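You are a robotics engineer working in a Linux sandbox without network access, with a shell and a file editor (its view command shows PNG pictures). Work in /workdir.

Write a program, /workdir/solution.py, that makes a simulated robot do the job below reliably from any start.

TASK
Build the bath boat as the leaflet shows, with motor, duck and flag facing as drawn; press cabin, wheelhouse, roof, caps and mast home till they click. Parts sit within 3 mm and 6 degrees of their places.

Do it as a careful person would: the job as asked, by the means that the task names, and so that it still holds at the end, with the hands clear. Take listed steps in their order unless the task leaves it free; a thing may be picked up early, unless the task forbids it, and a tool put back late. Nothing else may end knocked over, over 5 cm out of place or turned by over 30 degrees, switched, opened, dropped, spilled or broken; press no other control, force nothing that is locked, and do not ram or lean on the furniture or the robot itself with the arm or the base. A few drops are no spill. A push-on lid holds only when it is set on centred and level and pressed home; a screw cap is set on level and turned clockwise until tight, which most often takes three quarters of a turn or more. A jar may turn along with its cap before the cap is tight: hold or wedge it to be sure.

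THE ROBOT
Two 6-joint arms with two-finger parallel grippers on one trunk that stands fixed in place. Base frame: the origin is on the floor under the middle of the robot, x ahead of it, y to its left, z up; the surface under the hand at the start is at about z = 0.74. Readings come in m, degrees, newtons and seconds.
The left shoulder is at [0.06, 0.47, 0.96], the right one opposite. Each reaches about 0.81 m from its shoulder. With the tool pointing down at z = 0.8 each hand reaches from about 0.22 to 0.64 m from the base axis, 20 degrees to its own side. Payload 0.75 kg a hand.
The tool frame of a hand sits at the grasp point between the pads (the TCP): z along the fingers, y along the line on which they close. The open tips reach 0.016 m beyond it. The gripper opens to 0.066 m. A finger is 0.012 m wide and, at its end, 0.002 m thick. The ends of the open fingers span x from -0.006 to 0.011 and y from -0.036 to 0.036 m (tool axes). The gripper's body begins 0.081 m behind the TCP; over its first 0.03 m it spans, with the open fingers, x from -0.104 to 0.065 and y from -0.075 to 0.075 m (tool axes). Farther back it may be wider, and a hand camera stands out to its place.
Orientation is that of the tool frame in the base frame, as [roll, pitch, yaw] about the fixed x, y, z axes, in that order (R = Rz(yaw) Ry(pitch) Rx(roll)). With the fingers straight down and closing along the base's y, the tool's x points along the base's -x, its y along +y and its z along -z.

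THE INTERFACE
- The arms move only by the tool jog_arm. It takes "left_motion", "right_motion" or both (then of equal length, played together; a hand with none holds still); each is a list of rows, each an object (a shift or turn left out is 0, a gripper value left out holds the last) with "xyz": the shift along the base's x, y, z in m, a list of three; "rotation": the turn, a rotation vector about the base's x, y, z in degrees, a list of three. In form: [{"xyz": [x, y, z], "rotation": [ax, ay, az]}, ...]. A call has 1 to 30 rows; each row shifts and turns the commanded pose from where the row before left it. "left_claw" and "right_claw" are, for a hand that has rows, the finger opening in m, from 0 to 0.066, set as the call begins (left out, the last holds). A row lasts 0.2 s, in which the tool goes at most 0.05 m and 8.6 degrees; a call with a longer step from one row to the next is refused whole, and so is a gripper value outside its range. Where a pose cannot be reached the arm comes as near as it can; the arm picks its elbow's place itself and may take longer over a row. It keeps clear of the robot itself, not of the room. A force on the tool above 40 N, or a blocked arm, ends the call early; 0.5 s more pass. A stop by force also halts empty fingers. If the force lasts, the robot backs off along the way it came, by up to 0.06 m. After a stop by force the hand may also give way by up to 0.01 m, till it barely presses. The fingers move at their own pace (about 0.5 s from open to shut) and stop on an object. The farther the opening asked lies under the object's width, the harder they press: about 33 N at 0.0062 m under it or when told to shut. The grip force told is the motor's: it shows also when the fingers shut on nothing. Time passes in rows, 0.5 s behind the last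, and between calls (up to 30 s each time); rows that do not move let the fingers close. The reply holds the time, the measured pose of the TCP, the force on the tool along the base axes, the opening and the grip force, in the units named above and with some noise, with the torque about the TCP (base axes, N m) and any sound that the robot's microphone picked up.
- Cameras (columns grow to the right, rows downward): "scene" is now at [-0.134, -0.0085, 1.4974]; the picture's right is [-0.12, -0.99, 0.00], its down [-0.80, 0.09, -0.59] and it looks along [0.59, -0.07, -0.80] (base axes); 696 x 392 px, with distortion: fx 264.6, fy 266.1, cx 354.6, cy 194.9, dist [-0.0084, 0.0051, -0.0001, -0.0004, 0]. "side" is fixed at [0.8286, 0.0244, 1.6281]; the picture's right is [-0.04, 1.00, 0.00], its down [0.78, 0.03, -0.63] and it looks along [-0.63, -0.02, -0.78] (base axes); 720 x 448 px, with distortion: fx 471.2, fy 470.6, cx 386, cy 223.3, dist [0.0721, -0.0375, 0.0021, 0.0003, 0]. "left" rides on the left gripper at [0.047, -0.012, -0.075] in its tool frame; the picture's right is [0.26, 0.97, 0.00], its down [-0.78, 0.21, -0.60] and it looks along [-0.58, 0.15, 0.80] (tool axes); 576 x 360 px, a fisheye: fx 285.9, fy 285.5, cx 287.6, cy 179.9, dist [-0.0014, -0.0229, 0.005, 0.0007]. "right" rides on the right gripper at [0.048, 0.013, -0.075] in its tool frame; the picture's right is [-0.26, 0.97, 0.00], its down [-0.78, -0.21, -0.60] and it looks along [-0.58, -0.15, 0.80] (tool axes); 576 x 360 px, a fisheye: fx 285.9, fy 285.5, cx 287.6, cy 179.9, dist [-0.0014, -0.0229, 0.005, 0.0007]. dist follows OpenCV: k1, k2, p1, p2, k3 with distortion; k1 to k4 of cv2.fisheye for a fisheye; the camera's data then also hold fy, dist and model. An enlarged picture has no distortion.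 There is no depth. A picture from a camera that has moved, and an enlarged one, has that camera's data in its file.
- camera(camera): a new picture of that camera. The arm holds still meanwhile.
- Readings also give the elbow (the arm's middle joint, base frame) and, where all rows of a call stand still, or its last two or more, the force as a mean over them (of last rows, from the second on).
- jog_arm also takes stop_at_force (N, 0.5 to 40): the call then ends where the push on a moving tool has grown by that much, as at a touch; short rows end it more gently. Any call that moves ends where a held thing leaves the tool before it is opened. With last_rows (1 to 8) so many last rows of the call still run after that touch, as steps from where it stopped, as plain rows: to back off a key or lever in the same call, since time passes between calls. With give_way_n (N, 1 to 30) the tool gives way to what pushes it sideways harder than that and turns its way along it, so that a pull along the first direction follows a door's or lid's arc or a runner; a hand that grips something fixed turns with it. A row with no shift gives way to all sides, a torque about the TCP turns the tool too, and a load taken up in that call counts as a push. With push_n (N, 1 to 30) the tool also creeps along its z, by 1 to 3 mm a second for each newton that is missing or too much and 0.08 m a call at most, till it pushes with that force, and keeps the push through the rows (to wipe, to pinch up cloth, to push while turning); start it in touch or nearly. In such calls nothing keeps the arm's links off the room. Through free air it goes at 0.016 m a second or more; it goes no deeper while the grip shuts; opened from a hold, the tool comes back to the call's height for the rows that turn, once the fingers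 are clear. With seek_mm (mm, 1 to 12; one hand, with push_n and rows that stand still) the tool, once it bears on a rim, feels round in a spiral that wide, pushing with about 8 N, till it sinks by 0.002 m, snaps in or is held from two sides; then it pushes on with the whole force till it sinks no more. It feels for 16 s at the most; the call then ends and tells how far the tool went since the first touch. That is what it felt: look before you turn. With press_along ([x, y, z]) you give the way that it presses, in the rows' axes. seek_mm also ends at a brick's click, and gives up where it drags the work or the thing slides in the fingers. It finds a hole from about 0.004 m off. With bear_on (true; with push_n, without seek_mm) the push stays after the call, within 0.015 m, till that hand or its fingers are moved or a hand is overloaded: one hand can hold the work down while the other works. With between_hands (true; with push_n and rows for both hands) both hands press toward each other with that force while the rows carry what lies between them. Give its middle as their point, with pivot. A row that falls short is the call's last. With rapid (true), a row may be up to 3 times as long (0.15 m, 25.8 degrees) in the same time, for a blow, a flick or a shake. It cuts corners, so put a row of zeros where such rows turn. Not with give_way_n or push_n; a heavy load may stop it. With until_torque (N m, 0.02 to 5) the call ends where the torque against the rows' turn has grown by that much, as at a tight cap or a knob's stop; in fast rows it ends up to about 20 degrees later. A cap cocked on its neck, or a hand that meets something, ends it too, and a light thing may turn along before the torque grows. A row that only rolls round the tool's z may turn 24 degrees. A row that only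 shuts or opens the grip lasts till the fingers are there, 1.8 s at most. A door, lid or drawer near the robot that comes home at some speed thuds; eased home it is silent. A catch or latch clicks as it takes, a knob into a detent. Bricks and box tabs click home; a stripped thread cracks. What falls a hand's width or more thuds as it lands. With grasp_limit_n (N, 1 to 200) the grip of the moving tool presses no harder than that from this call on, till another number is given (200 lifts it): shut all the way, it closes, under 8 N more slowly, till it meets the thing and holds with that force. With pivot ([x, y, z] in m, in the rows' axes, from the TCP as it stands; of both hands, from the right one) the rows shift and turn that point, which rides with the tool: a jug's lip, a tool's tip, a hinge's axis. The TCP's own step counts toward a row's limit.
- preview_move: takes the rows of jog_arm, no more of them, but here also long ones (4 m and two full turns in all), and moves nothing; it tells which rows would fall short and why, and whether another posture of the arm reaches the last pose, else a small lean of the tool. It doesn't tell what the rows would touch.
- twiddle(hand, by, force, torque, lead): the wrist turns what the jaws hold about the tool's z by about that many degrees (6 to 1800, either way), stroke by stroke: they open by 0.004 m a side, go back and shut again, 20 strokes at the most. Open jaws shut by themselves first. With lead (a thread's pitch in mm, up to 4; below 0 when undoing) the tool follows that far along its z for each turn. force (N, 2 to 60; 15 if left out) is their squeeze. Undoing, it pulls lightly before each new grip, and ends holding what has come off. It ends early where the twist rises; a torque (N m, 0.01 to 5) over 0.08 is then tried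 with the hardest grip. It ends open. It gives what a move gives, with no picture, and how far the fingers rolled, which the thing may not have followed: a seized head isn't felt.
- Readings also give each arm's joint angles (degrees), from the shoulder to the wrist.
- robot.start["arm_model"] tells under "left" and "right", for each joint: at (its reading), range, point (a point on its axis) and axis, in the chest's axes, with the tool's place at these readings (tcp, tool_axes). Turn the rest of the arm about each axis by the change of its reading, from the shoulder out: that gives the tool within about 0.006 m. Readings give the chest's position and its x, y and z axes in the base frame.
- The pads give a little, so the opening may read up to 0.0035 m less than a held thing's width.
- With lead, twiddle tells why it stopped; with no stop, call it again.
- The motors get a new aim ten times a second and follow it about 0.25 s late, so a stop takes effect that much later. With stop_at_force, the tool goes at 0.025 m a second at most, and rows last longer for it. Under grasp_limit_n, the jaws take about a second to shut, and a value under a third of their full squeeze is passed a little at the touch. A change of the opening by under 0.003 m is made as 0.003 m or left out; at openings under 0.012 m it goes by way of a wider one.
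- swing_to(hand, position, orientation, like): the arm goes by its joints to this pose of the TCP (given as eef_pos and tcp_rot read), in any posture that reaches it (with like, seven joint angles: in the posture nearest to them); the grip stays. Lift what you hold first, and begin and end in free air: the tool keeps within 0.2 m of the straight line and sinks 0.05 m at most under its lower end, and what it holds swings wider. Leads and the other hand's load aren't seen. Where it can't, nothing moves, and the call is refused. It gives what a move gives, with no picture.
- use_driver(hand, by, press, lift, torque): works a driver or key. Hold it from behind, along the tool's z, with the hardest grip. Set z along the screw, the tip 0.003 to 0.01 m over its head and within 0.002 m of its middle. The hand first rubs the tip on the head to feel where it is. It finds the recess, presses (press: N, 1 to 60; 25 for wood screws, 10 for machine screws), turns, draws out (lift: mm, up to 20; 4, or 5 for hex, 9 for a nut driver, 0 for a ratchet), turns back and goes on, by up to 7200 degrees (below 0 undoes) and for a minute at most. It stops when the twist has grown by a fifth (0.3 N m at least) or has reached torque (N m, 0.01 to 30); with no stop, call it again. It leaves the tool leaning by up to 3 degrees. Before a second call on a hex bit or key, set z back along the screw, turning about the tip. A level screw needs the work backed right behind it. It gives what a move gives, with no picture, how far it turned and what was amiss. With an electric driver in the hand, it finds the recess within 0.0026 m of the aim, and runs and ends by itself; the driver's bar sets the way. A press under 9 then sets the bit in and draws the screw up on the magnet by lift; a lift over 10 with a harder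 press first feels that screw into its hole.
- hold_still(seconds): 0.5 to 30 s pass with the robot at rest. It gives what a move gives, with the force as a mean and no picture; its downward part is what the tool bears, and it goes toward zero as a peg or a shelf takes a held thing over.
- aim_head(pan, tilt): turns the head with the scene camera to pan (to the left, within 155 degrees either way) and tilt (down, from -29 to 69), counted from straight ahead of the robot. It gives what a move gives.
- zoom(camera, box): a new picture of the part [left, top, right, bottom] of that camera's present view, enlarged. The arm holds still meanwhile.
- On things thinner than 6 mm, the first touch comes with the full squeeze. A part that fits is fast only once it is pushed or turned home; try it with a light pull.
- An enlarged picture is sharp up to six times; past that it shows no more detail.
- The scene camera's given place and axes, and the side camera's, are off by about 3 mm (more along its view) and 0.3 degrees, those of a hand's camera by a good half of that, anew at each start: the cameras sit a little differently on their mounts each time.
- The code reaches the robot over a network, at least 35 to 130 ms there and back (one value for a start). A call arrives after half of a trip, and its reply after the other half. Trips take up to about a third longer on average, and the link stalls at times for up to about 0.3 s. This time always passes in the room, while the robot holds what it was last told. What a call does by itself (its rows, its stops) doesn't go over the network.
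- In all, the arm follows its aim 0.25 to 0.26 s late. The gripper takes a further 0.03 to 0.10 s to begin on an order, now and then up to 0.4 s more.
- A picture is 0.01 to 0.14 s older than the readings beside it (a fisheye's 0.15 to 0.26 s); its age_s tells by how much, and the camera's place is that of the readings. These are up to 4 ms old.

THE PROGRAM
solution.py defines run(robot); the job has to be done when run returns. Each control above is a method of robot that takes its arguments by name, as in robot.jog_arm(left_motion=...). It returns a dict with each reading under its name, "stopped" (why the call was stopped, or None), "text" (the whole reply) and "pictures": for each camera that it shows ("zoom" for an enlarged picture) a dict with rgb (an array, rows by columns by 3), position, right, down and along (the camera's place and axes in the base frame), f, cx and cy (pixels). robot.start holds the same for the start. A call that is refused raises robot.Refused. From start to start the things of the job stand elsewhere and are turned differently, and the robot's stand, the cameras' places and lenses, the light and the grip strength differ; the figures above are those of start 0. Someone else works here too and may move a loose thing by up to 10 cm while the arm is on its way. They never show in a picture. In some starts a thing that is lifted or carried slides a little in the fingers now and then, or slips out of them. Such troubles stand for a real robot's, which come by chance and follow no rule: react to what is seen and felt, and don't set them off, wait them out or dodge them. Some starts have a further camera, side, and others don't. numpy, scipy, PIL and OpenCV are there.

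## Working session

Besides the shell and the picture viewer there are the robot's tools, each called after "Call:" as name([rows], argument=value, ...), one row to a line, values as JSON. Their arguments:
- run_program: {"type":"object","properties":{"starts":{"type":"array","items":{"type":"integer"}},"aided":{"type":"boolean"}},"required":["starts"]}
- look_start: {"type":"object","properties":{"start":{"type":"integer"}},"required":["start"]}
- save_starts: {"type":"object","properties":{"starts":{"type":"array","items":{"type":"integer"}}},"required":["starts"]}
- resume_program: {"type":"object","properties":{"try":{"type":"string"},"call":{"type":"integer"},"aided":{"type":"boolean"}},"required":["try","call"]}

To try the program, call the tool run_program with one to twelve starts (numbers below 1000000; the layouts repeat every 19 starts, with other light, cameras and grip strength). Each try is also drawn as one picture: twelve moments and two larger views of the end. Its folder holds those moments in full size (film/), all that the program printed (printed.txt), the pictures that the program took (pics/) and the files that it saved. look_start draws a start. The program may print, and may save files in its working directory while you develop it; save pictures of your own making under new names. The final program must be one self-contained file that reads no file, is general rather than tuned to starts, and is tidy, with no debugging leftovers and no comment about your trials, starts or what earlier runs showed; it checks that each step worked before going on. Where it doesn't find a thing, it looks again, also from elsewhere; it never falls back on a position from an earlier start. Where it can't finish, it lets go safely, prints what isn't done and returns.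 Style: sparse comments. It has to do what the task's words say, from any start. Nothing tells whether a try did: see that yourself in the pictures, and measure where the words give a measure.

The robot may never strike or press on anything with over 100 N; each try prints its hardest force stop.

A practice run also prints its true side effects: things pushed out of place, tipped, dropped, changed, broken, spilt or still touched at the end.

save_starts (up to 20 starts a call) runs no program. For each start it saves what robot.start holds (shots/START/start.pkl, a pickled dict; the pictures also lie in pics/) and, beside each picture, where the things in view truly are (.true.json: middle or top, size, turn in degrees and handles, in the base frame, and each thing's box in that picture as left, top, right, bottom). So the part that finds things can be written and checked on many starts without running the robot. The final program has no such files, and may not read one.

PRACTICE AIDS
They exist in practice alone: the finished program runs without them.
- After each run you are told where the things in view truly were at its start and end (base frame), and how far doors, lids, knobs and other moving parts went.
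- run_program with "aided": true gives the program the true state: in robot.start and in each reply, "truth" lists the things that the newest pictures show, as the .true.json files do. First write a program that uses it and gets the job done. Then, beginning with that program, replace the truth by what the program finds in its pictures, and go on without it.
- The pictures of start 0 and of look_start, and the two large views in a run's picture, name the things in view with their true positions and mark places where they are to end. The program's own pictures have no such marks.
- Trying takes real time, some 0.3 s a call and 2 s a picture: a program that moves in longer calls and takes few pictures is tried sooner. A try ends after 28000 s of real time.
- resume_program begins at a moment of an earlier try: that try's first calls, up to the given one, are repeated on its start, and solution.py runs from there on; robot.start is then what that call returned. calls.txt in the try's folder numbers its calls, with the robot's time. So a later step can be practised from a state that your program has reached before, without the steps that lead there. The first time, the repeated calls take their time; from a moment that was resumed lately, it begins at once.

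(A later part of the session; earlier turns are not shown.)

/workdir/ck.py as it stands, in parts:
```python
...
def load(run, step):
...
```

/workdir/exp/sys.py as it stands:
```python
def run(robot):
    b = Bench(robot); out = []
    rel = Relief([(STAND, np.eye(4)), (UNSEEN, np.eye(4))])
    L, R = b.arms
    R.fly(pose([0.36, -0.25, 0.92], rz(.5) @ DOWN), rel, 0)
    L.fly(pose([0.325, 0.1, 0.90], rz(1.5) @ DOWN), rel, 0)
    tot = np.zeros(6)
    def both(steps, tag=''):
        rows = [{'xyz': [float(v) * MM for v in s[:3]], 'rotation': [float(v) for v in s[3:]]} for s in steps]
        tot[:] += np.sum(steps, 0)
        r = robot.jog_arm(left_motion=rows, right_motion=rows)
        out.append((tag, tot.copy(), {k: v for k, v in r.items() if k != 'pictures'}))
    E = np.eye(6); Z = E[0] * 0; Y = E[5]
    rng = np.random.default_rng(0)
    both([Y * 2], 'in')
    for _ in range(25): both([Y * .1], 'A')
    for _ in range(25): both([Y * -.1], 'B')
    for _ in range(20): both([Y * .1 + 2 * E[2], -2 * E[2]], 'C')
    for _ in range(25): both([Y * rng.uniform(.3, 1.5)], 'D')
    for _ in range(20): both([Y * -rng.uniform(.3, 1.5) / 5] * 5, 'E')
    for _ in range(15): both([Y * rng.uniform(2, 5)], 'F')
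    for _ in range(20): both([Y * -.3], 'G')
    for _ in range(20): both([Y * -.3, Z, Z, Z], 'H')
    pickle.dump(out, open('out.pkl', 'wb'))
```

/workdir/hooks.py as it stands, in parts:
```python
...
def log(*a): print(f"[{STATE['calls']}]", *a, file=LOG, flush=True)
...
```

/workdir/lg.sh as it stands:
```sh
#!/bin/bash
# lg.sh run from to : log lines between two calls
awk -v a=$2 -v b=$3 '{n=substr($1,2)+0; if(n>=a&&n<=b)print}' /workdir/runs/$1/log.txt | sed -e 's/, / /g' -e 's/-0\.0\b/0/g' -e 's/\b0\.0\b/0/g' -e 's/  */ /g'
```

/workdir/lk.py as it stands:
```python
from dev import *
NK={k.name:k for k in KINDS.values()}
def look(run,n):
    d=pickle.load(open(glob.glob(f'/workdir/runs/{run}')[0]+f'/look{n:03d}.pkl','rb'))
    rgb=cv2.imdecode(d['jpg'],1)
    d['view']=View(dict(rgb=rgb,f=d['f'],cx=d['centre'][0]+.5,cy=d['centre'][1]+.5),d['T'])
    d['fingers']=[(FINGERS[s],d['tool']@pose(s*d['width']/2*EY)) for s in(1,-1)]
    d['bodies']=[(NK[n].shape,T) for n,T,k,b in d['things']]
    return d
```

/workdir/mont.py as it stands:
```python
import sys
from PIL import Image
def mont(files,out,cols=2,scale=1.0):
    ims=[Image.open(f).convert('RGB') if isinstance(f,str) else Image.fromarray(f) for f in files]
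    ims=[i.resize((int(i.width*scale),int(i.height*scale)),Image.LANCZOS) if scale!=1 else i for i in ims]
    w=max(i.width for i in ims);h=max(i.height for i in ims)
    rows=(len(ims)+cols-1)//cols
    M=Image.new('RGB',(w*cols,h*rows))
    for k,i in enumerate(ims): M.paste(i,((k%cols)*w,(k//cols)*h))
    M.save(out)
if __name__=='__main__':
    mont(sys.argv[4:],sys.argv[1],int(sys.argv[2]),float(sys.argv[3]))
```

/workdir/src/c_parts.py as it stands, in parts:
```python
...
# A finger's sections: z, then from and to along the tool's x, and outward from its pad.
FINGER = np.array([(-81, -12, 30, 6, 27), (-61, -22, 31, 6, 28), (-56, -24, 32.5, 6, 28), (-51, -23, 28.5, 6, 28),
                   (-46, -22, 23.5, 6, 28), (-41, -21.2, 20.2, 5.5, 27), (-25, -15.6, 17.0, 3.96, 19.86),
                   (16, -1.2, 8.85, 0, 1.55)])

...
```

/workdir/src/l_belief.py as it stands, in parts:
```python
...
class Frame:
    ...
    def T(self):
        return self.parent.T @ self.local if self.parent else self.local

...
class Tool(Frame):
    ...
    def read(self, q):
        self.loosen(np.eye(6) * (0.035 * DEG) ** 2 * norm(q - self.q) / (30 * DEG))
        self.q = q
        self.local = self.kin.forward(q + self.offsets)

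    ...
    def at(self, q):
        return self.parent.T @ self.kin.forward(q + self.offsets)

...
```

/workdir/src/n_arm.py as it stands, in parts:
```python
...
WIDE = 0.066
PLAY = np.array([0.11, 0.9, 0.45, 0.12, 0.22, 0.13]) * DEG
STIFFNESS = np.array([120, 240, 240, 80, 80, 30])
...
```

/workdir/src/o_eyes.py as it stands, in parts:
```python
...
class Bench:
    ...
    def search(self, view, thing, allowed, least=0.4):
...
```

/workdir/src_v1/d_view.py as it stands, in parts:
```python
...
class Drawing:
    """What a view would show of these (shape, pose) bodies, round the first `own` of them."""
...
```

View /tmp/m.png

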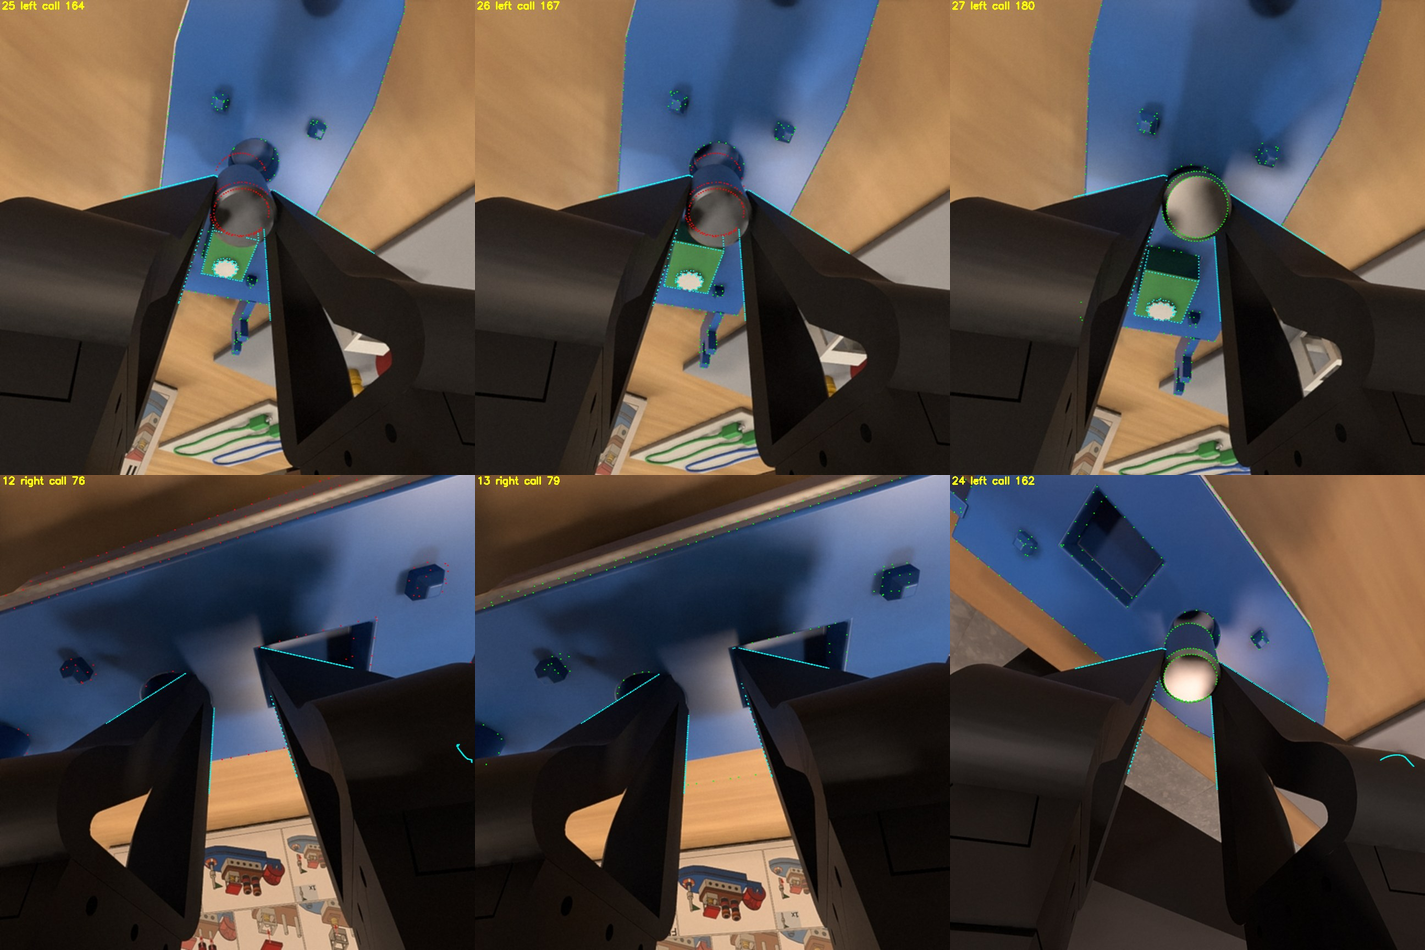

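```bash
cd /workdir && export OMP_NUM_THREADS=1 OPENBLAS_NUM_THREADS=1 && cat > t.py <<'E'
import re,glob,collections,numpy as np
# held-part fits: how often not taken
st=collections.defaultdict(lambda:[0,0,[]])
for f in sorted(glob.glob('runs/019_*/log.txt')):
    L=open(f).read().split('\n');i=0
    for i,l in enumerate(L):
        if 'in hand' in l:
            j=i
            while 'LOOK' not in L[j]: j-=1
            name=re.search(r"\['([a-z ]+)'",L[j])[1];n=int(L[j].split()[2])
            fits=[x for x in L[j:i] if re.search(r'fit '+name+r' +(ok|BAD)',x)]
            if not fits: st[name][2].append(f'{f[14:16]}:{n}none');continue
            e=[float(re.search(r' e(\S+)',x)[1]) for x in fits];ok=any(' ok ' in x for x in fits)
            st[name][0]+=1
            if not ok: st[name][1]+=1;st[name][2].append(f'{f[14:16]}:{n}({e[0]:.2f},{max(e):.2f})')
            elif ' BAD ' in fits[0]: st[name][2].append(f'{f[14:16]}:{n}FOUND({e[0]:.2f},{e[-1]:.2f})')
for k,v in st.items(): print(k,v[0],v[1],' '.join(v[2])[:700])
E
python t.py; python - <<'E'
import pickle
for n in (23,24,25,26):
    d=pickle.load(open(f'/workdir/runs/019_start21/look{n:03d}.pkl','rb'))
    print([(u['centre'],u['yaw'],u['tilt']) for u in d['truth'] if 'ballast' in u['name']],[ (T[:3,3]+T[:3,2]*.015).round(4) for nm,T,k,b in d['things'] if nm=='ballast'],[(u['centre']) for u in d['truth'] if 'hull' in u['name']],[ (T[:3,3]).round(4) for nm,T,k,b in d['things'] if nm=='hull'])
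E
```

```text
hull 26 5 23:12(0.29,0.36) 23:13FOUND(0.29,0.48) 23:14(0.22,0.22) 23:15(0.26,0.26) 30:13(0.25,0.26) 30:14(0.26,0.26)
motor 57 0 
ballast 64 19 21:24(0.10,0.14) 21:25(0.10,0.15) 21:26(0.12,0.29) 21:27FOUND(0.33,0.53) 22:19(0.35,0.35) 22:20(0.33,0.33) 23:26(0.34,0.34) 24:38(0.16,0.16) 24:39FOUND(0.22,0.64) 24:45(0.28,0.28) 24:46(0.29,0.29) 24:47(0.33,0.35) 26:19(0.30,0.31) 26:20(0.33,0.33) 26:21(0.31,0.31) 28:40(0.22,0.23) 28:41(0.32,0.32) 28:42(0.31,0.32) 30:25(0.27,0.31) 30:26(0.27,0.27) 30:27(0.26,0.26)
paddle wheel 50 0 20:50FOUND(0.13,0.53)
cabin 64 1 30:38(0.29,0.29)
deck 53 0 
duck 216 9 20:102FOUND(0.20,0.36) 20:111FOUND(0.11,0.42) 21:95FOUND(0.09,0.32) 21:110FOUND(0.22,0.35) 22:64(0.07,0.10) 22:65(0.11,0.19) 22:66(0.11,0.19) 22:67(0.11,0.16) 22:68(0.11,0.13) 23:78FOUND(0.11,0.42) 25:74(0.32,0.32) 27:65(0.09,0.22) 28:73(0.26,0.27) 28:74(0.29,0.29)
wheelhouse 360 43 21:144FOUND(0.29,0.54) 23:114(0.14,0.24) 23:115(0.15,0.21) 23:116(0.20,0.24) 23:117(0.20,0.25) 23:118(0.19,0.23) 23:119(0.19,0.24) 23:120(0.23,0.24) 23:121(0.24,0.24) 24:123(0.13,0.24) 24:124(0.23,0.23) 24:125(0.16,0.17) 25:103FOUND(0.27,0.53) 25:123(0.18,0.18) 25:124(0.26,0.28) 25:125FOUND(0.20,0.49) 26:139(0.12,0.24) 26:140(0.21,0.25) 26:141(0.24,0.25) 26:142(0.23,0.34) 26:143(0.19,0.32) 26:144(0.19,0.31) 26:145(0.21,0.23) 27:162(0.18,0.18) 27:163(0.18,0.19) 27:164(0.18,0.20) 27:165(0.12,0.19) 27:166(0.14,0.21) 27:167(0.17,0.24) 27:168(0.13,0.25) 27:169(0.18,0.25) 27:170(0.14,0.24) 27:171(0.12,0.21) 27:172(0.14,0.16) 27:173(0.14,0.19) 27:180(0.14,0.15) 27:181(0.13,0.13) 27:182(0.11,0.14) 2
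roof 65 0 
funnel 155 4 22:203(0.27,0.28) 24:188(0.28,0.28) 24:196(0.31,0.31) 24:198FOUND(0.09,0.58) 29:147(0.29,0.31)
cap 71 0 
mast 56 5 26:241(0.33,0.33) 29:297(0.26,0.26) 29:298(0.23,0.23) 29:299(0.20,0.21) 29:300(0.20,0.21)
life ring 125 0 
[([0.464, 0.109, 0.763], -50.0, 0)] [array([0.4628, 0.1075, 0.7571])] [[0.334, -0.016, 0.763]] [array([ 0.3318, -0.0173,  0.74  ])]
[([0.32, -0.028, 0.822], 93.0, 9)] [array([ 0.3179, -0.0299,  0.8161])] [[0.334, -0.016, 0.763]] [array([ 0.3318, -0.0173,  0.74  ])]
[([0.322, -0.029, 0.806], 93.0, 9)] [array([ 0.3202, -0.0308,  0.8   ])] [[0.334, -0.016, 0.763]] [array([ 0.3318, -0.0172,  0.74  ])]
[([0.32, -0.024, 0.796], 93.0, 9)] [array([ 0.3177, -0.0256,  0.7892])] [[0.334, -0.016, 0.763]] [array([ 0.3318, -0.0172,  0.74  ])]
```

```bash
cd /workdir && cat src/e_fit.py src/c_colour.py | cut -c1-200 | head -175
```

```text
def edge_candidates(view, uv, across, reach, colours=None, keep=4):
    """The likeliest edges along each point's normal: their offsets in pixels and their weights."""
    steps = np.arange(-reach - 3, reach + 4, dtype=float)
    line = uv[:, None] + across[:, None] * steps[:, None]
    side = across[:, None, ::-1] * [1.3, -1.3]
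    a, b = view.sample(view.smooth, line + side), view.sample(view.smooth, line - side)
    profile = (a + b + view.sample(view.smooth, line)) / 3
    rise = np.linalg.norm(profile[:, 2:] - profile[:, :-2], axis=2) / 2
    drift = np.linalg.norm((a - b)[:, 1:-1], axis=2) / 2.6
    before, here, after = rise[:, 1:-3], rise[:, 2:-2], rise[:, 3:-1]
    floor = 2.2 * view.noise() + 0.5
    weight = here ** 2 / (here ** 2 + floor ** 2) * (here / (here + 6)) ** 0.5
    weight *= (here ** 2 / (here ** 2 + drift[:, 2:-2] ** 2 + 1e-6)) ** 4
    weight *= (here >= before) & (here > after) & view.holds(line[:, 3:-3], 1)
    if colours is not None:
        weight *= colour_agreement(view, line, colours)
    offset = steps[3:-3] + 0.5 * (before - after) / np.minimum(before - 2 * here + after, -1e-6)
    best = np.argsort(-weight, 1)[:, :keep]
    weight = np.take_along_axis(weight, best, 1)
    return np.where(weight > 0, np.take_along_axis(offset, best, 1), 0), weight


def sensitivity(view, P, uv, z, across, pivot):
    """Pixels along each normal per shift and turn of the bodies about the pivot."""
    n = np.c_[across, -(across * (uv - view.centre)).sum(1) / view.f] * (view.f / z)[:, None]
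    n = n @ view.T[:3, :3].T
    return np.c_[n, np.cross(P - pivot, n)]


def best_shift(view, bodies, others, reach):
    """The shift in the picture, within reach pixels, at which edges and paints suit these bodies best.

    Returns its score and the bodies turned about the camera to lie there."""
    drawing = Drawing(view, bodies + others, len(bodies), 70)
    outline = drawing.outline(90)
    if len(outline.P) < 15:
        return -9.0, bodies
    _, uv, _, across = outline.locate(view)
    spots, paints = drawing.inside(70)
    steps = np.arange(-reach, reach + 1)

    def around(image, uv):
        x, y = (np.clip(np.round(uv[:, k, None]).astype(int) + steps, 0, view.size[k] - 1) for k in (0, 1))
        return image.take(y[:, :, None] * view.size[0] + x[:, None, :])

    doubled = (across[:, 0] - 1j * across[:, 1]) ** 2
    score = np.einsum("nyx,n->yx", around(view.grain(), uv), doubled.astype(np.complex64)).real / len(uv)
    score += PAINT_WEIGHT * colour_odds().take(around(view.bins(), spots) + paints[:, None, None] * BINS ** 3).mean(0)
    y, x = np.unravel_index(score.argmax(), score.shape)
    M = about(view.T[:3, 3] / MM, align(view.ray(uv.mean(0)), view.ray(uv.mean(0) + steps[[x, y]])))
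    return float(score.max()), [(s, M @ T) for s, T in bodies]


class Fit:
    """Moves a group of bodies, as one, until their outline lies on the picture's edges.

    doubt is how far off they may be: a covariance of three shifts and three turns about the first one's middle."""

    def __init__(self, view, bodies, doubt, others=(), reach=8, guess=None, count=300):
        self.start, self.others = bodies, list(others)
        self.pivot = middle(*bodies[0])
        self.prior = np.linalg.inv(doubt)
        self.change, self.information = np.zeros(6), np.zeros((6, 6))
        self.edges, self.paint, self.length = 0.0, -4.0, 0
        if guess is not None:
            shape, T = bodies[0]
            self.change = np.r_[middle(shape, guess) - self.pivot, gap(T, guess)[3:]]
        rounds = [(view.reduced(k), 5, count // 2) for k in (8, 4, 4, 2) if reach > 3.5 * k]
        rounds += [(view, r, count) for r in (6, 3)[reach < 5:]]
        if all(self.step(*r) for r in rounds):
            spots, paints = self.drawing.inside(1500)
            self.paint = float(colour_odds()[paints, view.bins()[spots[:, 1], spots[:, 0]]].mean())

    @property
    def score(self):
        return self.edges + PAINT_WEIGHT * self.paint

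    @property
    def bodies(self):
        M = pose(self.pivot + self.change[:3], rot(self.change[3:])) @ pose(-self.pivot)
        return [(s, M @ T) for s, T in self.start]

    @property
    def T(self):
        return self.bodies[0][1]

    def step(self, view, reach, count):
        self.drawing = Drawing(view, self.bodies + self.others, len(self.start), 130 if reach > 4 else 260)
        self.outline = o = self.drawing.outline(count)
        self.length = len(o.P)
        if self.length < 12:
            self.edges = 0.0
            return False
        P, uv, z, across = o.locate(view)
        offset, weight = edge_candidates(view, uv, across, reach, o.colours)
        J = sensitivity(view, P, uv, z, across, self.pivot + self.change[:3])
        trust = np.where(o.alone.all(1), 1.0, 0.5) * min(1.0, 60 / len(P))
        x = np.zeros(6)
        for blur in np.geomspace(reach * 0.55, max(0.6, reach * 0.13), 9):
            near = weight * np.exp(-0.5 * ((offset - (J @ x)[:, None]) / blur) ** 2)
            total = near.sum(1) + 1e-9
            target = (near * offset).sum(1) / total
            w = trust * total / (total + 0.12) / blur ** 2
            self.information = J.T @ (J * w[:, None])
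            x = np.linalg.solve(self.information + self.prior, J.T @ (w * target) - self.prior @ self.change)
        self.change = np.r_[self.change[:3] + x[:3], rotvec(rot(x[3:]) @ rot(self.change[3:]))]
        self.J, self.weights, self.residual = J, w, target - J @ x
        matched = (weight * np.exp(-0.5 * ((offset - (J @ x)[:, None]) / 0.9) ** 2)).max(1)
        plain = np.where(o.colours[:, 0] == o.colours[:, 1], 0.5, 1.0) * trust
        self.edges = float(matched @ plain / plain.sum())
        return True


# ---------------------------------------------------------------- colours

# Red, green, blue in plain light; log gloss; spread of brightness; share in deep shade.
PAINTS = {
    BLUE: (59, 101, 161, -3.6, 0.45, 0.4), GREEN: (68, 129, 61, -4.1, 0.45, 0.35),
    RED: (155, 37, 24, -4.2, 0.5, 0.5), WHITE: (202, 183, 160, -3.6, 0.5, 0.3),
    BROWN: (124, 77, 53, -4.8, 0.45, 0.2), YELLOW: (177, 127, 9, -4.3, 0.45, 0.5),
    ORANGE: (191, 96, 20, -4.0, 0.42, 0.5), BLACK: (46, 41, 37, -5.0, 0.8, 0.25),
    STEEL: (125, 115, 105, -3.6, 0.9, 0.15), NAVY: (38, 57, 73, -4.8, 0.45, 0.3),
    WOOD: (168, 122, 78, -5.5, 0.45, 0.12), GREY: (126, 116, 106, -3.9, 0.42, 0.12),
    HAND: (34, 29, 24, -6.5, 0.65, 0.45)}
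BINS = 48
PAINT_WEIGHT = 0.15


def exposure_gain(rgb):
    r, g, b = rgb[::7, ::7].reshape(-1, 3).T + 1.0
    wood = (r > 1.1 * g) & (r < 1.6 * g) & (g > 1.3 * b) & (g < 1.9 * b) & (g > 70)
    return float(np.clip(130 / np.percentile(g[wood], 70), 0.55, 1.4)) if wood.mean() > 0.1 else 1.0


def colour_bin(rgb):
    i = (np.sqrt(np.clip(rgb, 0, 255) / 255) * (BINS - 1) + 0.5).astype(np.int32)
    return (i[..., 0] * BINS + i[..., 1]) * BINS + i[..., 2]


@functools.lru_cache(None)
def colour_odds():
    """For each paint and pixel colour: log odds of that paint against the usual background."""
    chance = np.random.default_rng(1)
    n, u = chance.normal(size=(60000, 6)), chance.random((60000, 3))
    density = []
    for *rgb, gloss, wide, deep in PAINTS.values():
        shade = np.clip(1 - u[:, 0] / deep, 0, 1)
        warm = 0.6 * deep * u[:, 1] ** 3 + 0.4 * shade * u[:, 2] + 0.11 * n[:, 4]
        light = np.exp((wide * n[:, 0] - 3.5 * shade ** 2)[:, None] + 0.055 * n[:, 1:4] + np.outer(warm, [1, 0, -1.15]))
        glare = np.outer(np.exp(np.minimum(gloss + 1.3 * n[:, 5], -0.3)), [1.2, 1, 0.85])
        seen = 255 * np.minimum(((np.array(rgb) / 255) ** 2.2 + glare) * light, 1) ** (1 / 2.2)
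        counts = np.bincount(colour_bin(seen), minlength=BINS ** 3).reshape(BINS, BINS, BINS) / len(n)
        density.append((0.9 * gaussian_filter(counts, 0.7) + 0.1 * gaussian_filter(counts, 2.0)).ravel() + 1e-7)
    density = np.array(density)
    density[STEEL] += 0.25 * (density[WOOD] - density[STEEL])
    usual = 0.3 * density[WOOD] + 0.3 * density[GREY] + 0.4 * density.mean(0) + 1e-6
    odds = np.clip(np.log(density / usual), -4, 2.5)
    return np.vstack([odds, np.zeros(BINS ** 3)]).astype(np.float32)


def colour_agreement(view, line, colours):
    """How well the paints expected on the two sides suit an edge at each place of these lines."""
    bins = colour_bin(view.sample(view.smooth, line))
    odds = colour_odds()
    before, after = bins[:, :-6], bins[:, 6:]
    a, b = colours.T[:, :, None]
    right = odds[a, before] + odds[b, after]
    spill = np.where(a == b, 0, np.maximum(odds[a, after] - odds[b, after], 0)
                     + np.maximum(odds[b, before] - odds[a, before], 0))
    return 0.12 + 0.88 / (1 + np.exp(-1.2 * (np.minimum(right, 1.0) + 2.0 - 1.3 * spill)))
```

```bash
cd /workdir && ./lg.sh 019_start21 0 158 | grep -E "ballast|grip 0" | cut -c1-150; python - <<'E'
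from mont import mont
mont(['runs/019_start21/look022.jpg','runs/019_start21/look023.jpg','runs/019_start23/look114.jpg','runs/019_start27/look163.jpg','runs/019_start26/look139.jpg','runs/019_start29/look298.jpg'],'/tmp/m.png',3,0.55)
E
```

```text
[21] search ballast True [0.46 0.109 0.763] tilt 0
[25] fit ballast ok e0.53 p1.2 n198 m0 [-0.4 -0.7 -1.2] [0.5 -0.2 -0.1]
[61] fit ballast ok e0.36 p0.2 n197 m1 [0.3 1.4 -0.1] [0.1 0.5 0]
[72] r grip 0 -> 19.2 F [-6 -5 2] 28.6
[78] fit ballast BAD e0.27 p0.3 n149 m1 [-0.2 -0.6 -0.8] [-0.4 -0.4 0]
[105] l grip 0 -> 22.9 F [-7 1 2] 28.7
[111] fit ballast BAD e0.18 p0.2 n205 m2 [0.8 0.3 -0.5] [-0.9 -0.6 -0.1]
[114] fit ballast BAD e0.19 p0.2 n216 m1 [0.7 0.4 -0.8] [-0.7 -0.5 -0.1]
[117] fit ballast BAD e0.17 p0.2 n215 m4 [0.9 0.9 -2.0] [-0.6 -0.4 0]
[129] fit ballast BAD e0.18 p0.1 n230 m4 [0.1 0.4 -1.4] [-1.2 -0.5 0]
[140] fit ballast BAD e0.17 p0.4 n217 m2 [0.4 -0.1 -0.8] [-1.0 -0.5 -0.1]
[140] STEP 1 ballast call 140
[140] PLAN ballast left final True cost 0.9 lean 10->0 w22 goal [0.317 -0.026 0.754] t 0
[140] SITS ballast False [-191.3 -46.0 -12.0] [-6.7 7.8 0]
[140] PICK ballast
[143] LOOK 22 l ['ballast']
[144] fit ballast ok e0.38 p0.4 n300 m1 [0.2 0.2 -0.2] [-0.7 0.1 0]
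[144] = ballast at [0.4628 0.1076 0.7572] yaw 5.5 tilt 8.6 sd [0.3 0.3 0.6] [0.5 0.5 0.2] true [0.464 0.109 0.763] -50.0 0
[147] LOOK 23 l ['ballast']
[148] fit ballast ok e0.32 p0.7 n300 m3 [0 -0.5 0] [-0.6 -0.6 -0.1]
[148] = ballast at [0.4628 0.1075 0.7572] yaw 5.5 tilt 8.4 sd [0.2 0.3 0.5] [0.4 0.4 0.2] true [0.464 0.109 0.763] -50.0 0
[155] l grip 0 -> 20.8 F [13 -12 -1] 28.7
[157] PUT ballast
```

View /tmp/m.png

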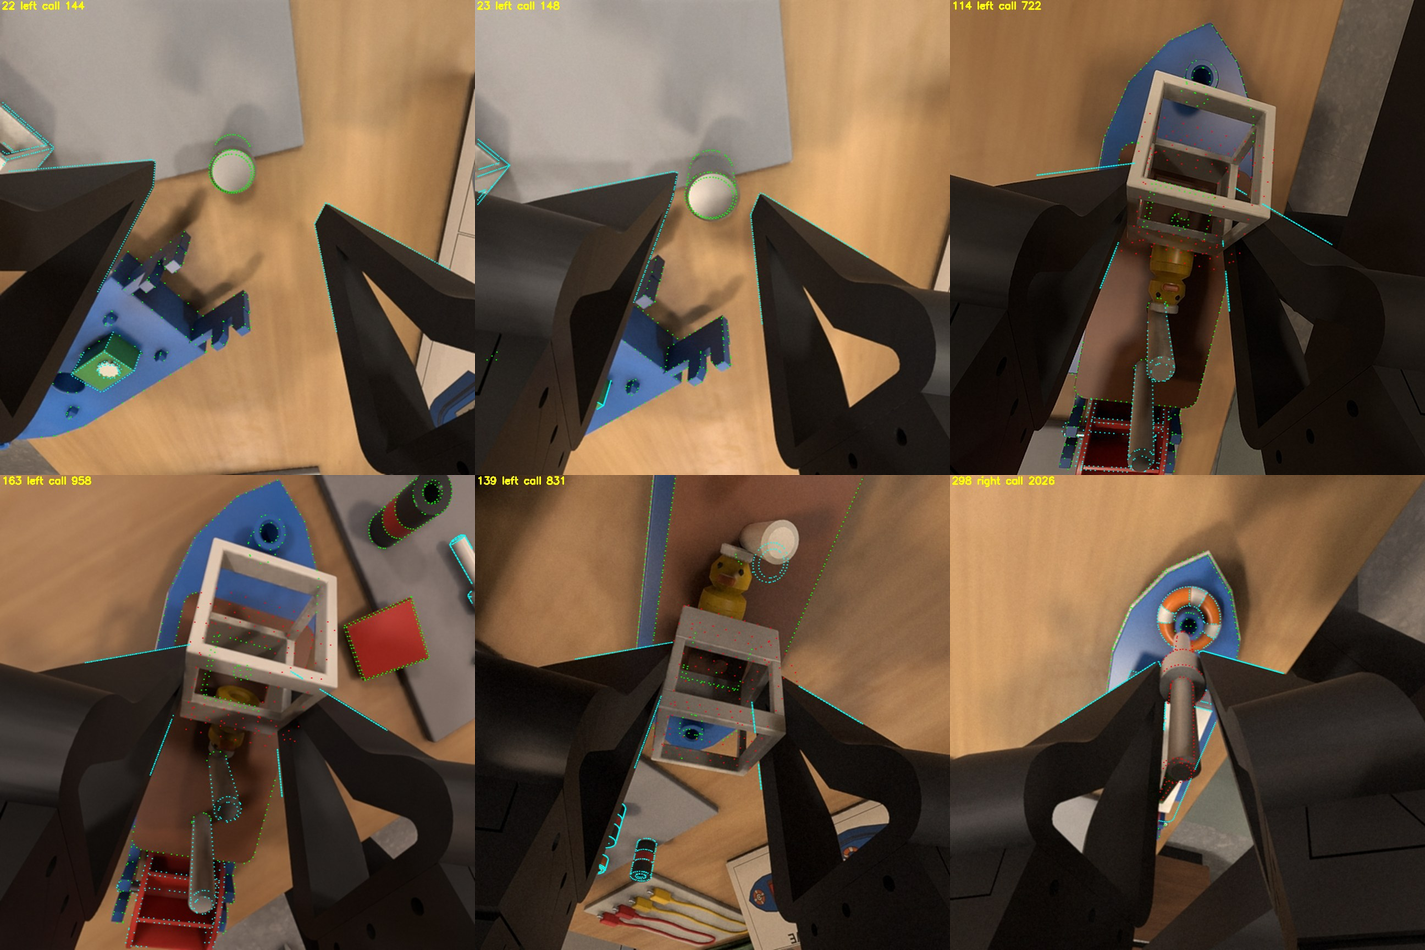

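```bash
cd /workdir && for r in 24:252 24:1354 24:1377 23:1202 27:156 26:753 29:803; do s=${r%:*}; c=${r#*:}; echo "== $r"; ./lg.sh 019_start$s $((c-1)) $c | grep -E "LOOK|BAD|LOSE" | cut -c1-110; done; python - <<'E'
import re
from mont import mont
F=[]
for s,c in((24,252),(24,1354),(24,1377),(23,1202),(27,156),(26,753)):
    n=[int(l.split()[2]) for l in open(f'runs/019_start{s}/log.txt') if l.startswith(f'[{c-1}]') and 'LOOK' in l][0]
    F.append(f'runs/019_start{s}/look{n:03d}.jpg')
mont(F,'/tmp/m.png',3,0.55)
E
```

```text
== 24:252
[251] LOOK 40 l ['ballast']
[252] fit hull BAD e0.00 p-3.9 n300 m0 [0.2 -0.1 0.2] [0 0 0]
[252] fit hull BAD e0.00 p-3.9 n300 m0 [1.8 -0.6 0] [0 0 0.2]
[252] fit hull BAD e0.00 p-3.9 n300 m0 [5.3 6.8 -0.3] [0 0 0.1]
[252] LOSE hull
== 24:1354
[1353] LOOK 198 r ['funnel']
[1354] fit hull BAD e0.00 p-4.0 n155 m1 [2.4 1.5 0.2] [0 0 0.9]
[1354] fit hull BAD e0.00 p-4.0 n182 m1 [-7.4 -3.4 -0.1] [0 0 -0.5]
[1354] fit hull BAD e0.01 p-4.0 n181 m1 [-15.9 9.4 0.1] [0 0 5.0]
[1354] LOSE hull
[1354] fit funnel BAD e0.09 p0.3 n300 m5 [-0.5 -0.1 0.1] [2.2 0.7 0]
== 24:1377
[1376] LOOK 199 r ['funnel']
[1377] fit hull BAD e0.09 p-3.3 n183 m0 [0.7 -1.6 0.1] [0 0 -0.6]
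[1377] fit hull BAD e0.10 p-3.3 n184 m0 [0.8 -2.2 0.2] [0.1 0 -0.5]
[1377] fit hull BAD e0.04 p-3.4 n142 m0 [-1.7 8.4 0] [0 0 4.2]
[1377] LOSE hull
== 23:1202
[1201] LOOK 181 r ['funnel']
[1202] fit cap BAD e0.00 p-1.7 n300 m0 [-0.1 -0.2 -0.3] [0 0 0]
[1202] fit cap BAD e0.00 p-1.5 n300 m3 [-7.2 0.4 -1.1] [-0.1 -0.1 0]
[1202] LOSE cap
== 27:156
[155] LOOK 25 l ['motor' 'hull']
[156] fit funnel BAD e0.01 p0.0 n287 m1 [0.5 0.3 0.2] [0 0.1 0.1]
[156] fit funnel BAD e0.01 p0.1 n274 m2 [-2.3 2.3 -3.5] [1.3 -0.6 0]
[156] LOSE funnel
== 26:753
[752] LOOK 129 l ['wheelhouse']
[753] fit motor BAD e0.09 p1.5 n300 m13 [7.5 11.4 -3.5] [11.7 6.3 4.4]
[753] fit motor BAD e0.16 p1.4 n300 m11 [9.0 10.7 -1.3] [17.8 5.3 8.9]
[753] LOSE motor
== 29:803
[802] LOOK 121 r ['roof']
[803] fit wheelhouse BAD e0.12 p-0.4 n300 m3 [0.7 0.4 -0.3] [-0.2 0.5 0.2]
[803] fit wheelhouse BAD e0.14 p-0.6 n300 m2 [4.6 -0.6 -1.3] [-1.2 -2.2 -2.7]
[803] LOSE wheelhouse
```

View /tmp/m.png

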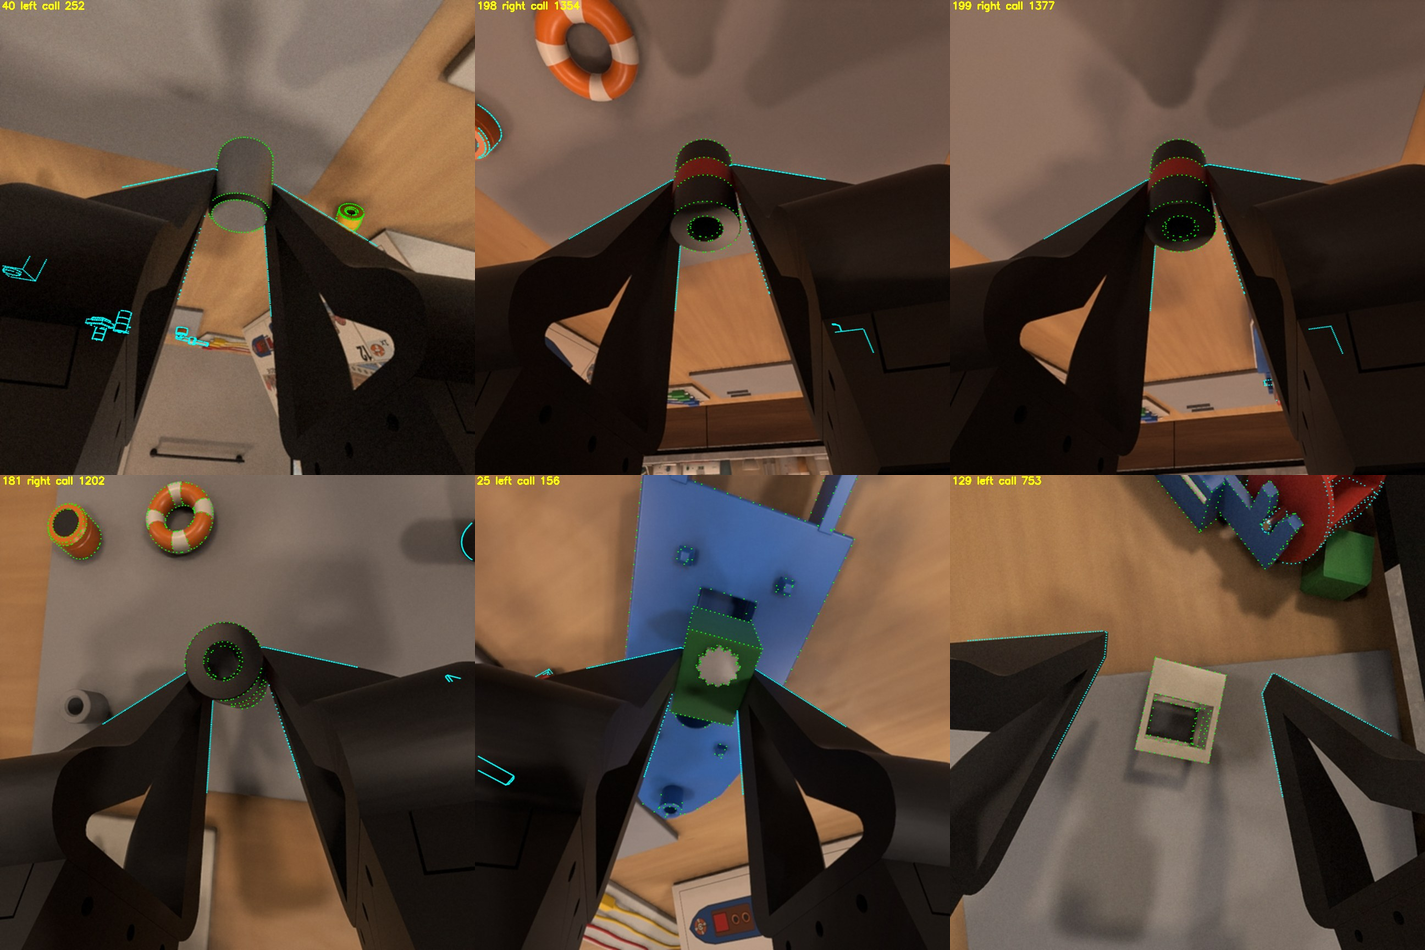

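```bash
cd /workdir && sed -n '/^class Drawing/,$p' src/d_view.py; sed -n '/^class Shape/,/def done/p' src/b_shape.py | head -70
```

```text
class Drawing:
    """What a view would show of these (shape, pose) bodies, round the first `own` of them."""

    def __init__(self, view, bodies, own=1, limit=300):
        self.view, self.bodies, self.own = view, bodies, own
        self.seen = [view.project(apply(T, s.points)) for s, T in bodies]
        self.front = [s.normals @ apply(inv(T), view.T[:3, 3]) > s.offsets + 1e-7 for s, T in bodies]
        uv = np.vstack([uv for uv, _ in self.seen[:own]])
        self.corner = np.clip(np.floor(uv.min(0)) - 6, 0, view.size - 2)
        extent = np.clip(np.ceil(uv.max(0)) + 6, self.corner + 2, view.size) - self.corner
        self.scale = min(2.0, limit / math.sqrt(extent.prod()))
        self.w, self.h = (extent * self.scale).astype(int) + 1
        parts = []
        for k, ((s, _), (uv, z), front) in enumerate(zip(bodies, self.seen, self.front)):
            faces = np.flatnonzero(front & (z[s.quads].min(1) > 0.004))
            parts.append(((uv[s.quads[faces]] - self.corner) * self.scale, 1 / z[s.quads[faces]],
                          np.full(len(faces), k), s.patches[faces] + 1000 * k, s.colours[faces]))
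        uv, near, body, patch, colour = (np.concatenate(p) for p in zip(*parts))
        self.face, self.near = self.rasterise(uv, near)
        self.body, self.patch, self.colour = (np.r_[a, -1] for a in (body, patch, colour))

    def rasterise(self, uv, near):
        x, y = uv[..., 0], uv[..., 1]
        ax, ay, an = (v[:, 2] - v[:, 0] for v in (x, y, near))
        bx, by, bn = (v[:, 3] - v[:, 1] for v in (x, y, near))
        det = ax * by - ay * bx
        top = np.clip(np.ceil(y.min(1)), 0, self.h).astype(int)
        rows = np.clip(np.floor(y.max(1)) + 1, 0, self.h).astype(int) - top
        f, row = spread(np.where((np.abs(det) > 1e-6) & (x.max(1) >= 0) & (x.min(1) < self.w), rows, 0))
        row = row + top[f]
        x0, y0, x1, y1 = x[f], y[f], np.roll(x, -1, 1)[f], np.roll(y, -1, 1)[f]
        t = (row[:, None] - y0) / np.where(y1 == y0, 1e-12, y1 - y0)
        cut, crosses = x0 + t * (x1 - x0), (t >= 0) & (t <= 1)
        left = np.clip(np.ceil(np.where(crosses, cut, 1e9).min(1)), 0, self.w).astype(int)
        right = np.clip(np.floor(np.where(crosses, cut, -1e9).max(1)) + 1, 0, self.w).astype(int)
        per_x, per_y = (an * by - ay * bn)[f] / det[f], (ax * bn - an * bx)[f] / det[f]
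        start = near[f, 0] + per_x * (left - x0[:, 0]) + per_y * (row - y0[:, 0])
        span, i = spread(np.maximum(right - left, 0))
        keys = (((start[span] + per_x[span] * i) * 1e6).astype(np.int64) << 16) + (f + 1)[span]
        depth = np.zeros(self.h * self.w, np.int64)
        np.maximum.at(depth, (row * self.w + left)[span] + i, keys)
        depth = depth.reshape(self.h, self.w)
        return (depth & 0xFFFF) - 1, (depth >> 16) / 1e6

    def at(self, uv):
        x, y = np.moveaxis(np.round((uv - self.corner) * self.scale).astype(int), -1, 0)
        x, y = np.clip(x, 0, self.w - 1), np.clip(y, 0, self.h - 1)
        return self.face[y, x], 1 / np.maximum(self.near[y, x], 1e-3)

    def inside(self, count):
        """Evenly spread pixels of the own bodies, and their paints."""
        body = self.body[self.face]
        y, x = np.nonzero((body >= 0) & (body < self.own))
        pick = (np.arange(min(count, len(x))) * (0.618034 if len(x) > count else 1 / max(1, len(x))) % 1 * len(x)).astype(int)
        uv = np.c_[x[pick], y[pick]] / self.scale + self.corner
        return np.minimum(np.round(uv).astype(int), self.view.size - 1), self.colour[self.face[y[pick], x[pick]]]

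    def outline(self, count=400):
        """Evenly spaced points on the visible creases and contours."""
        found = []
        for (s, T), front, k in zip(self.bodies, self.front, range(self.own)):
            a, b, f, g = s.edges.T
            e = np.flatnonzero((s.creased & (front[f] | front[g])) | (front[f] != front[g]))
            found.append((apply(T, s.points[a[e]]), apply(T, s.points[b[e]]), np.full(len(e), k),
                          s.patches[s.edges[e, 2:]] + 1000 * k))
        A, B, body, beside = (np.concatenate(p) for p in zip(*found))
        A, B = self.view.cropped(A, B)
        (start, near), (end, far) = self.view.project(A), self.view.project(B)
        run = end - start
        lengths = np.linalg.norm(run, axis=1)
        ends = np.cumsum(lengths)
        marks = np.arange(0.3, lengths.sum(), max(1.0, lengths.sum() / (5 * count)))
        e = np.searchsorted(ends, marks)
        t = 1 - (ends[e] - marks) / lengths[e]
        P = A[e] + (t * near[e] / (t * near[e] + (1 - t) * far[e]))[:, None] * (B[e] - A[e])
        uv, z = self.view.project(P)
        across = run[e][:, ::-1] * [1, -1] / lengths[e, None]
        pixel = max(1.0, 1 / self.scale)
        face, depth = self.at(uv[:, None] + across[:, None] * (pixel * np.array([-1.1, 1.1, -3.5, 3.5]))[:, None])
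        slack = 0.0002 + 3 * pixel * z / self.view.f
        patch, behind = self.patch[face[:, :2]], (depth[:, :2] - z[:, None]) / slack[:, None]
        mine = (patch[:, :, None] == beside[e, None]).any(2) & (np.abs(behind) < 1 + 0.004 / slack[:, None])
        ok = self.view.holds(uv, 3) & (patch[:, 0] != patch[:, 1]) & (mine | (behind > -1.5)).all(1)
        ok &= (mine | ((np.abs(behind) < 1) & (self.body[face[:, :2]] == body[e, None]))).any(1)
        ok &= ((self.colour[face] != HAND) | (self.body[face] < self.own)).all(1)
        keep = np.flatnonzero(ok)
        keep = keep[np.linspace(0, len(keep) - 1, min(count, len(keep))).astype(int)]
        e = e[keep]
        return Outline(P[keep], unit(B[e] - A[e]), self.colour[face[keep, 2:]], body[e],
                       patch[keep] == self.patch[face[keep, 2:]])


class Outline:
    def __init__(self, P, along, colours, body, alone):
        self.P, self.along, self.colours, self.body, self.alone = P, along, colours, body, alone

    def locate(self, view):
        uv, z = view.project(self.P)
        run = unit(view.project(self.P + 1e-4 * self.along)[0] - uv)
        return self.P, uv, z, run[:, ::-1] * [1, -1]

class Shape:
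    """A surface of flat quadrilaterals, with the creases and colours a camera sees of it."""

    def __init__(self):
        self.corners, self.colours, self.keys = [], [], []

    def face(self, points, colour, key=None):
        self.corners.append([points[min(i, len(points) - 1)] for i in range(4)])
        self.colours.append(colour)
        self.keys.append(key)

    def loft(self, rings, colour, T=None, smooth=False):
        rings = [apply(T, r) for r in rings] if T is not None else rings
        n, first = len(rings[0]), len(self.keys)
        for k, (a, b) in enumerate(zip(rings, rings[1:])):
            for i in range(n):
                j = (i + 1) % n
                tint = colour(k, i) if callable(colour) else colour
                flat = n < 12 or abs(np.cross(a[1] - a[0], a[2] - a[0]) @ (b[0] - a[0])) < 1e-9
                self.face([a[i], a[j], b[j], b[i]], tint,
                          (first, tint) if smooth else None if flat else (first, k, tint))
        return self

    def cover(self, outline, z, colour, holes=(), up=True, T=None):
        points = np.vstack([outline, *holes])
        for corners in Delaunay(points).simplices:
            mid = tuple(points[corners].mean(0))
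            if all(cv2.pointPolygonTest(h.astype(np.float32), mid, False) < 0 for h in holes):
                P = level(points[corners], z)[::1 if up else -1]
                self.face(P if T is None else apply(T, P), colour)
        return self

    def prism(self, sections, colour, T=None):
        self.loft([level(o, z) for o, z in sections], colour, T)
        self.cover(*sections[0], colour, up=False, T=T)
        return self.cover(*sections[-1], colour, T=T)

    def box(self, x0, x1, y0, y1, z0, z1, colour, T=None):
        return self.prism([(rect(x0, x1, y0, y1), z0), (rect(x0, x1, y0, y1), z1)], colour, T)

    def lathe(self, profile, colour, T=None, smooth=False, n=32):
        return self.loft([level(circle(r, n=n), z) for r, z in profile], colour, T, smooth)

    def done(self):
```

```bash
cd /workdir && export OMP_NUM_THREADS=1 OPENBLAS_NUM_THREADS=1 && cat > fmask.py <<'E'
from lk import *
from mont import mont
ims=[]
for run,n in(('019_start24',40),('019_start24',198),('019_start26',129),('019_start27',25),('019_start29',298),('019_start21',22)):
    d=look(run,n);v=d['view'];D=Drawing(v,d['fingers'],2,2000)
    g=np.dstack(np.meshgrid(np.arange(v.size[0]),np.arange(v.size[1]))).astype(float)
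    ins=np.all((g>=D.corner)&(g<D.corner+np.array([D.w,D.h])/D.scale),-1)
    m=(D.at(g)[0]>=0)&ins
    im=(255*(v.rgb/255)**0.55).astype(np.uint8);im[m,1]=np.minimum(255,im[m,1].astype(int)+50)
    ims.append(im)
mont(ims,'/tmp/m.png',3,0.8)
E
python fmask.py
```

```text
(no output)
```

View /tmp/m.png

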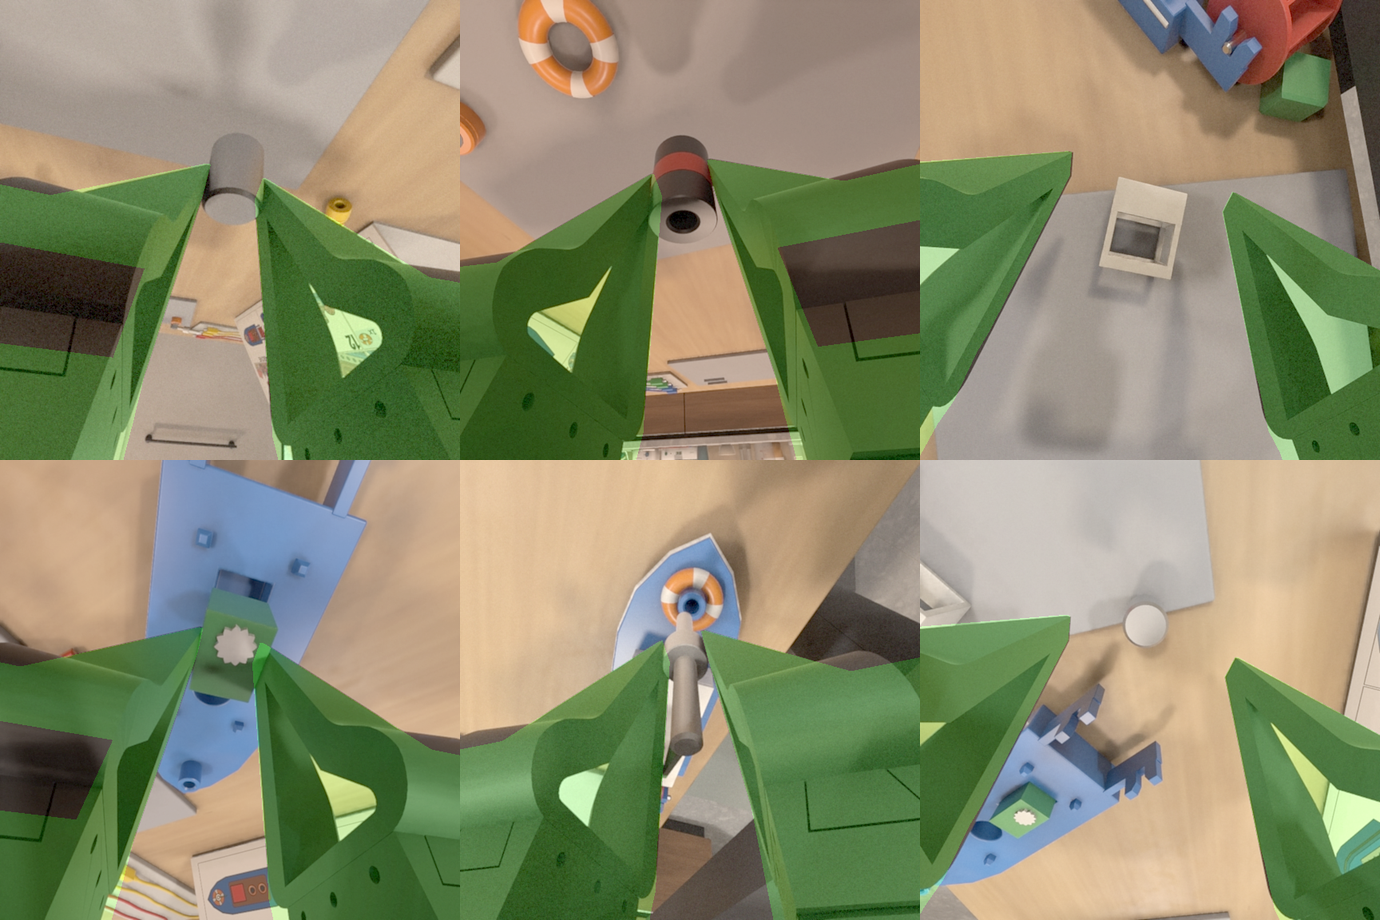

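```bash
cd /workdir && export OMP_NUM_THREADS=1 OPENBLAS_NUM_THREADS=1 && cp -r src src_v2 && python - <<'E'
import re
def sub(f,a,b,n=1):
    s=open(f).read();assert s.count(a)>=1,(f,a);open(f,'w').write(s.replace(a,b) if n==0 else s.replace(a,b,n))
sub('src/c_parts.py','''FINGER = np.array([(-81, -12, 30, 6, 27), (-61, -22, 31, 6, 28), (-56, -24, 32.5, 6, 28), (-51, -23, 28.5, 6, 28),
                   (-46, -22, 23.5, 6, 28), (-41, -21.2, 20.2, 5.5, 27), (-25, -15.6, 17.0, 3.96, 19.86),
                   (16, -1.2, 8.85, 0, 1.55)])''','''FINGER = np.array([(-81, -12, 30, 6, 27), (-70, -17, 30.5, 6, 30), (-61, -22, 32, 6, 32), (-56, -24, 33.5, 6, 32),
                   (-51, -23, 30, 6, 31), (-46, -22, 23.5, 6, 28), (-41, -21.2, 20.2, 5.5, 27),
                   (-25, -15.6, 17.0, 3.96, 19.86), (16, -1.2, 8.85, 0, 1.55)])''')
sub('src/n_arm.py','[0.11, 0.9, 0.45','[0.11, 1.03, 0.42')
E
python fmask.py
```

```text
(no output)
```

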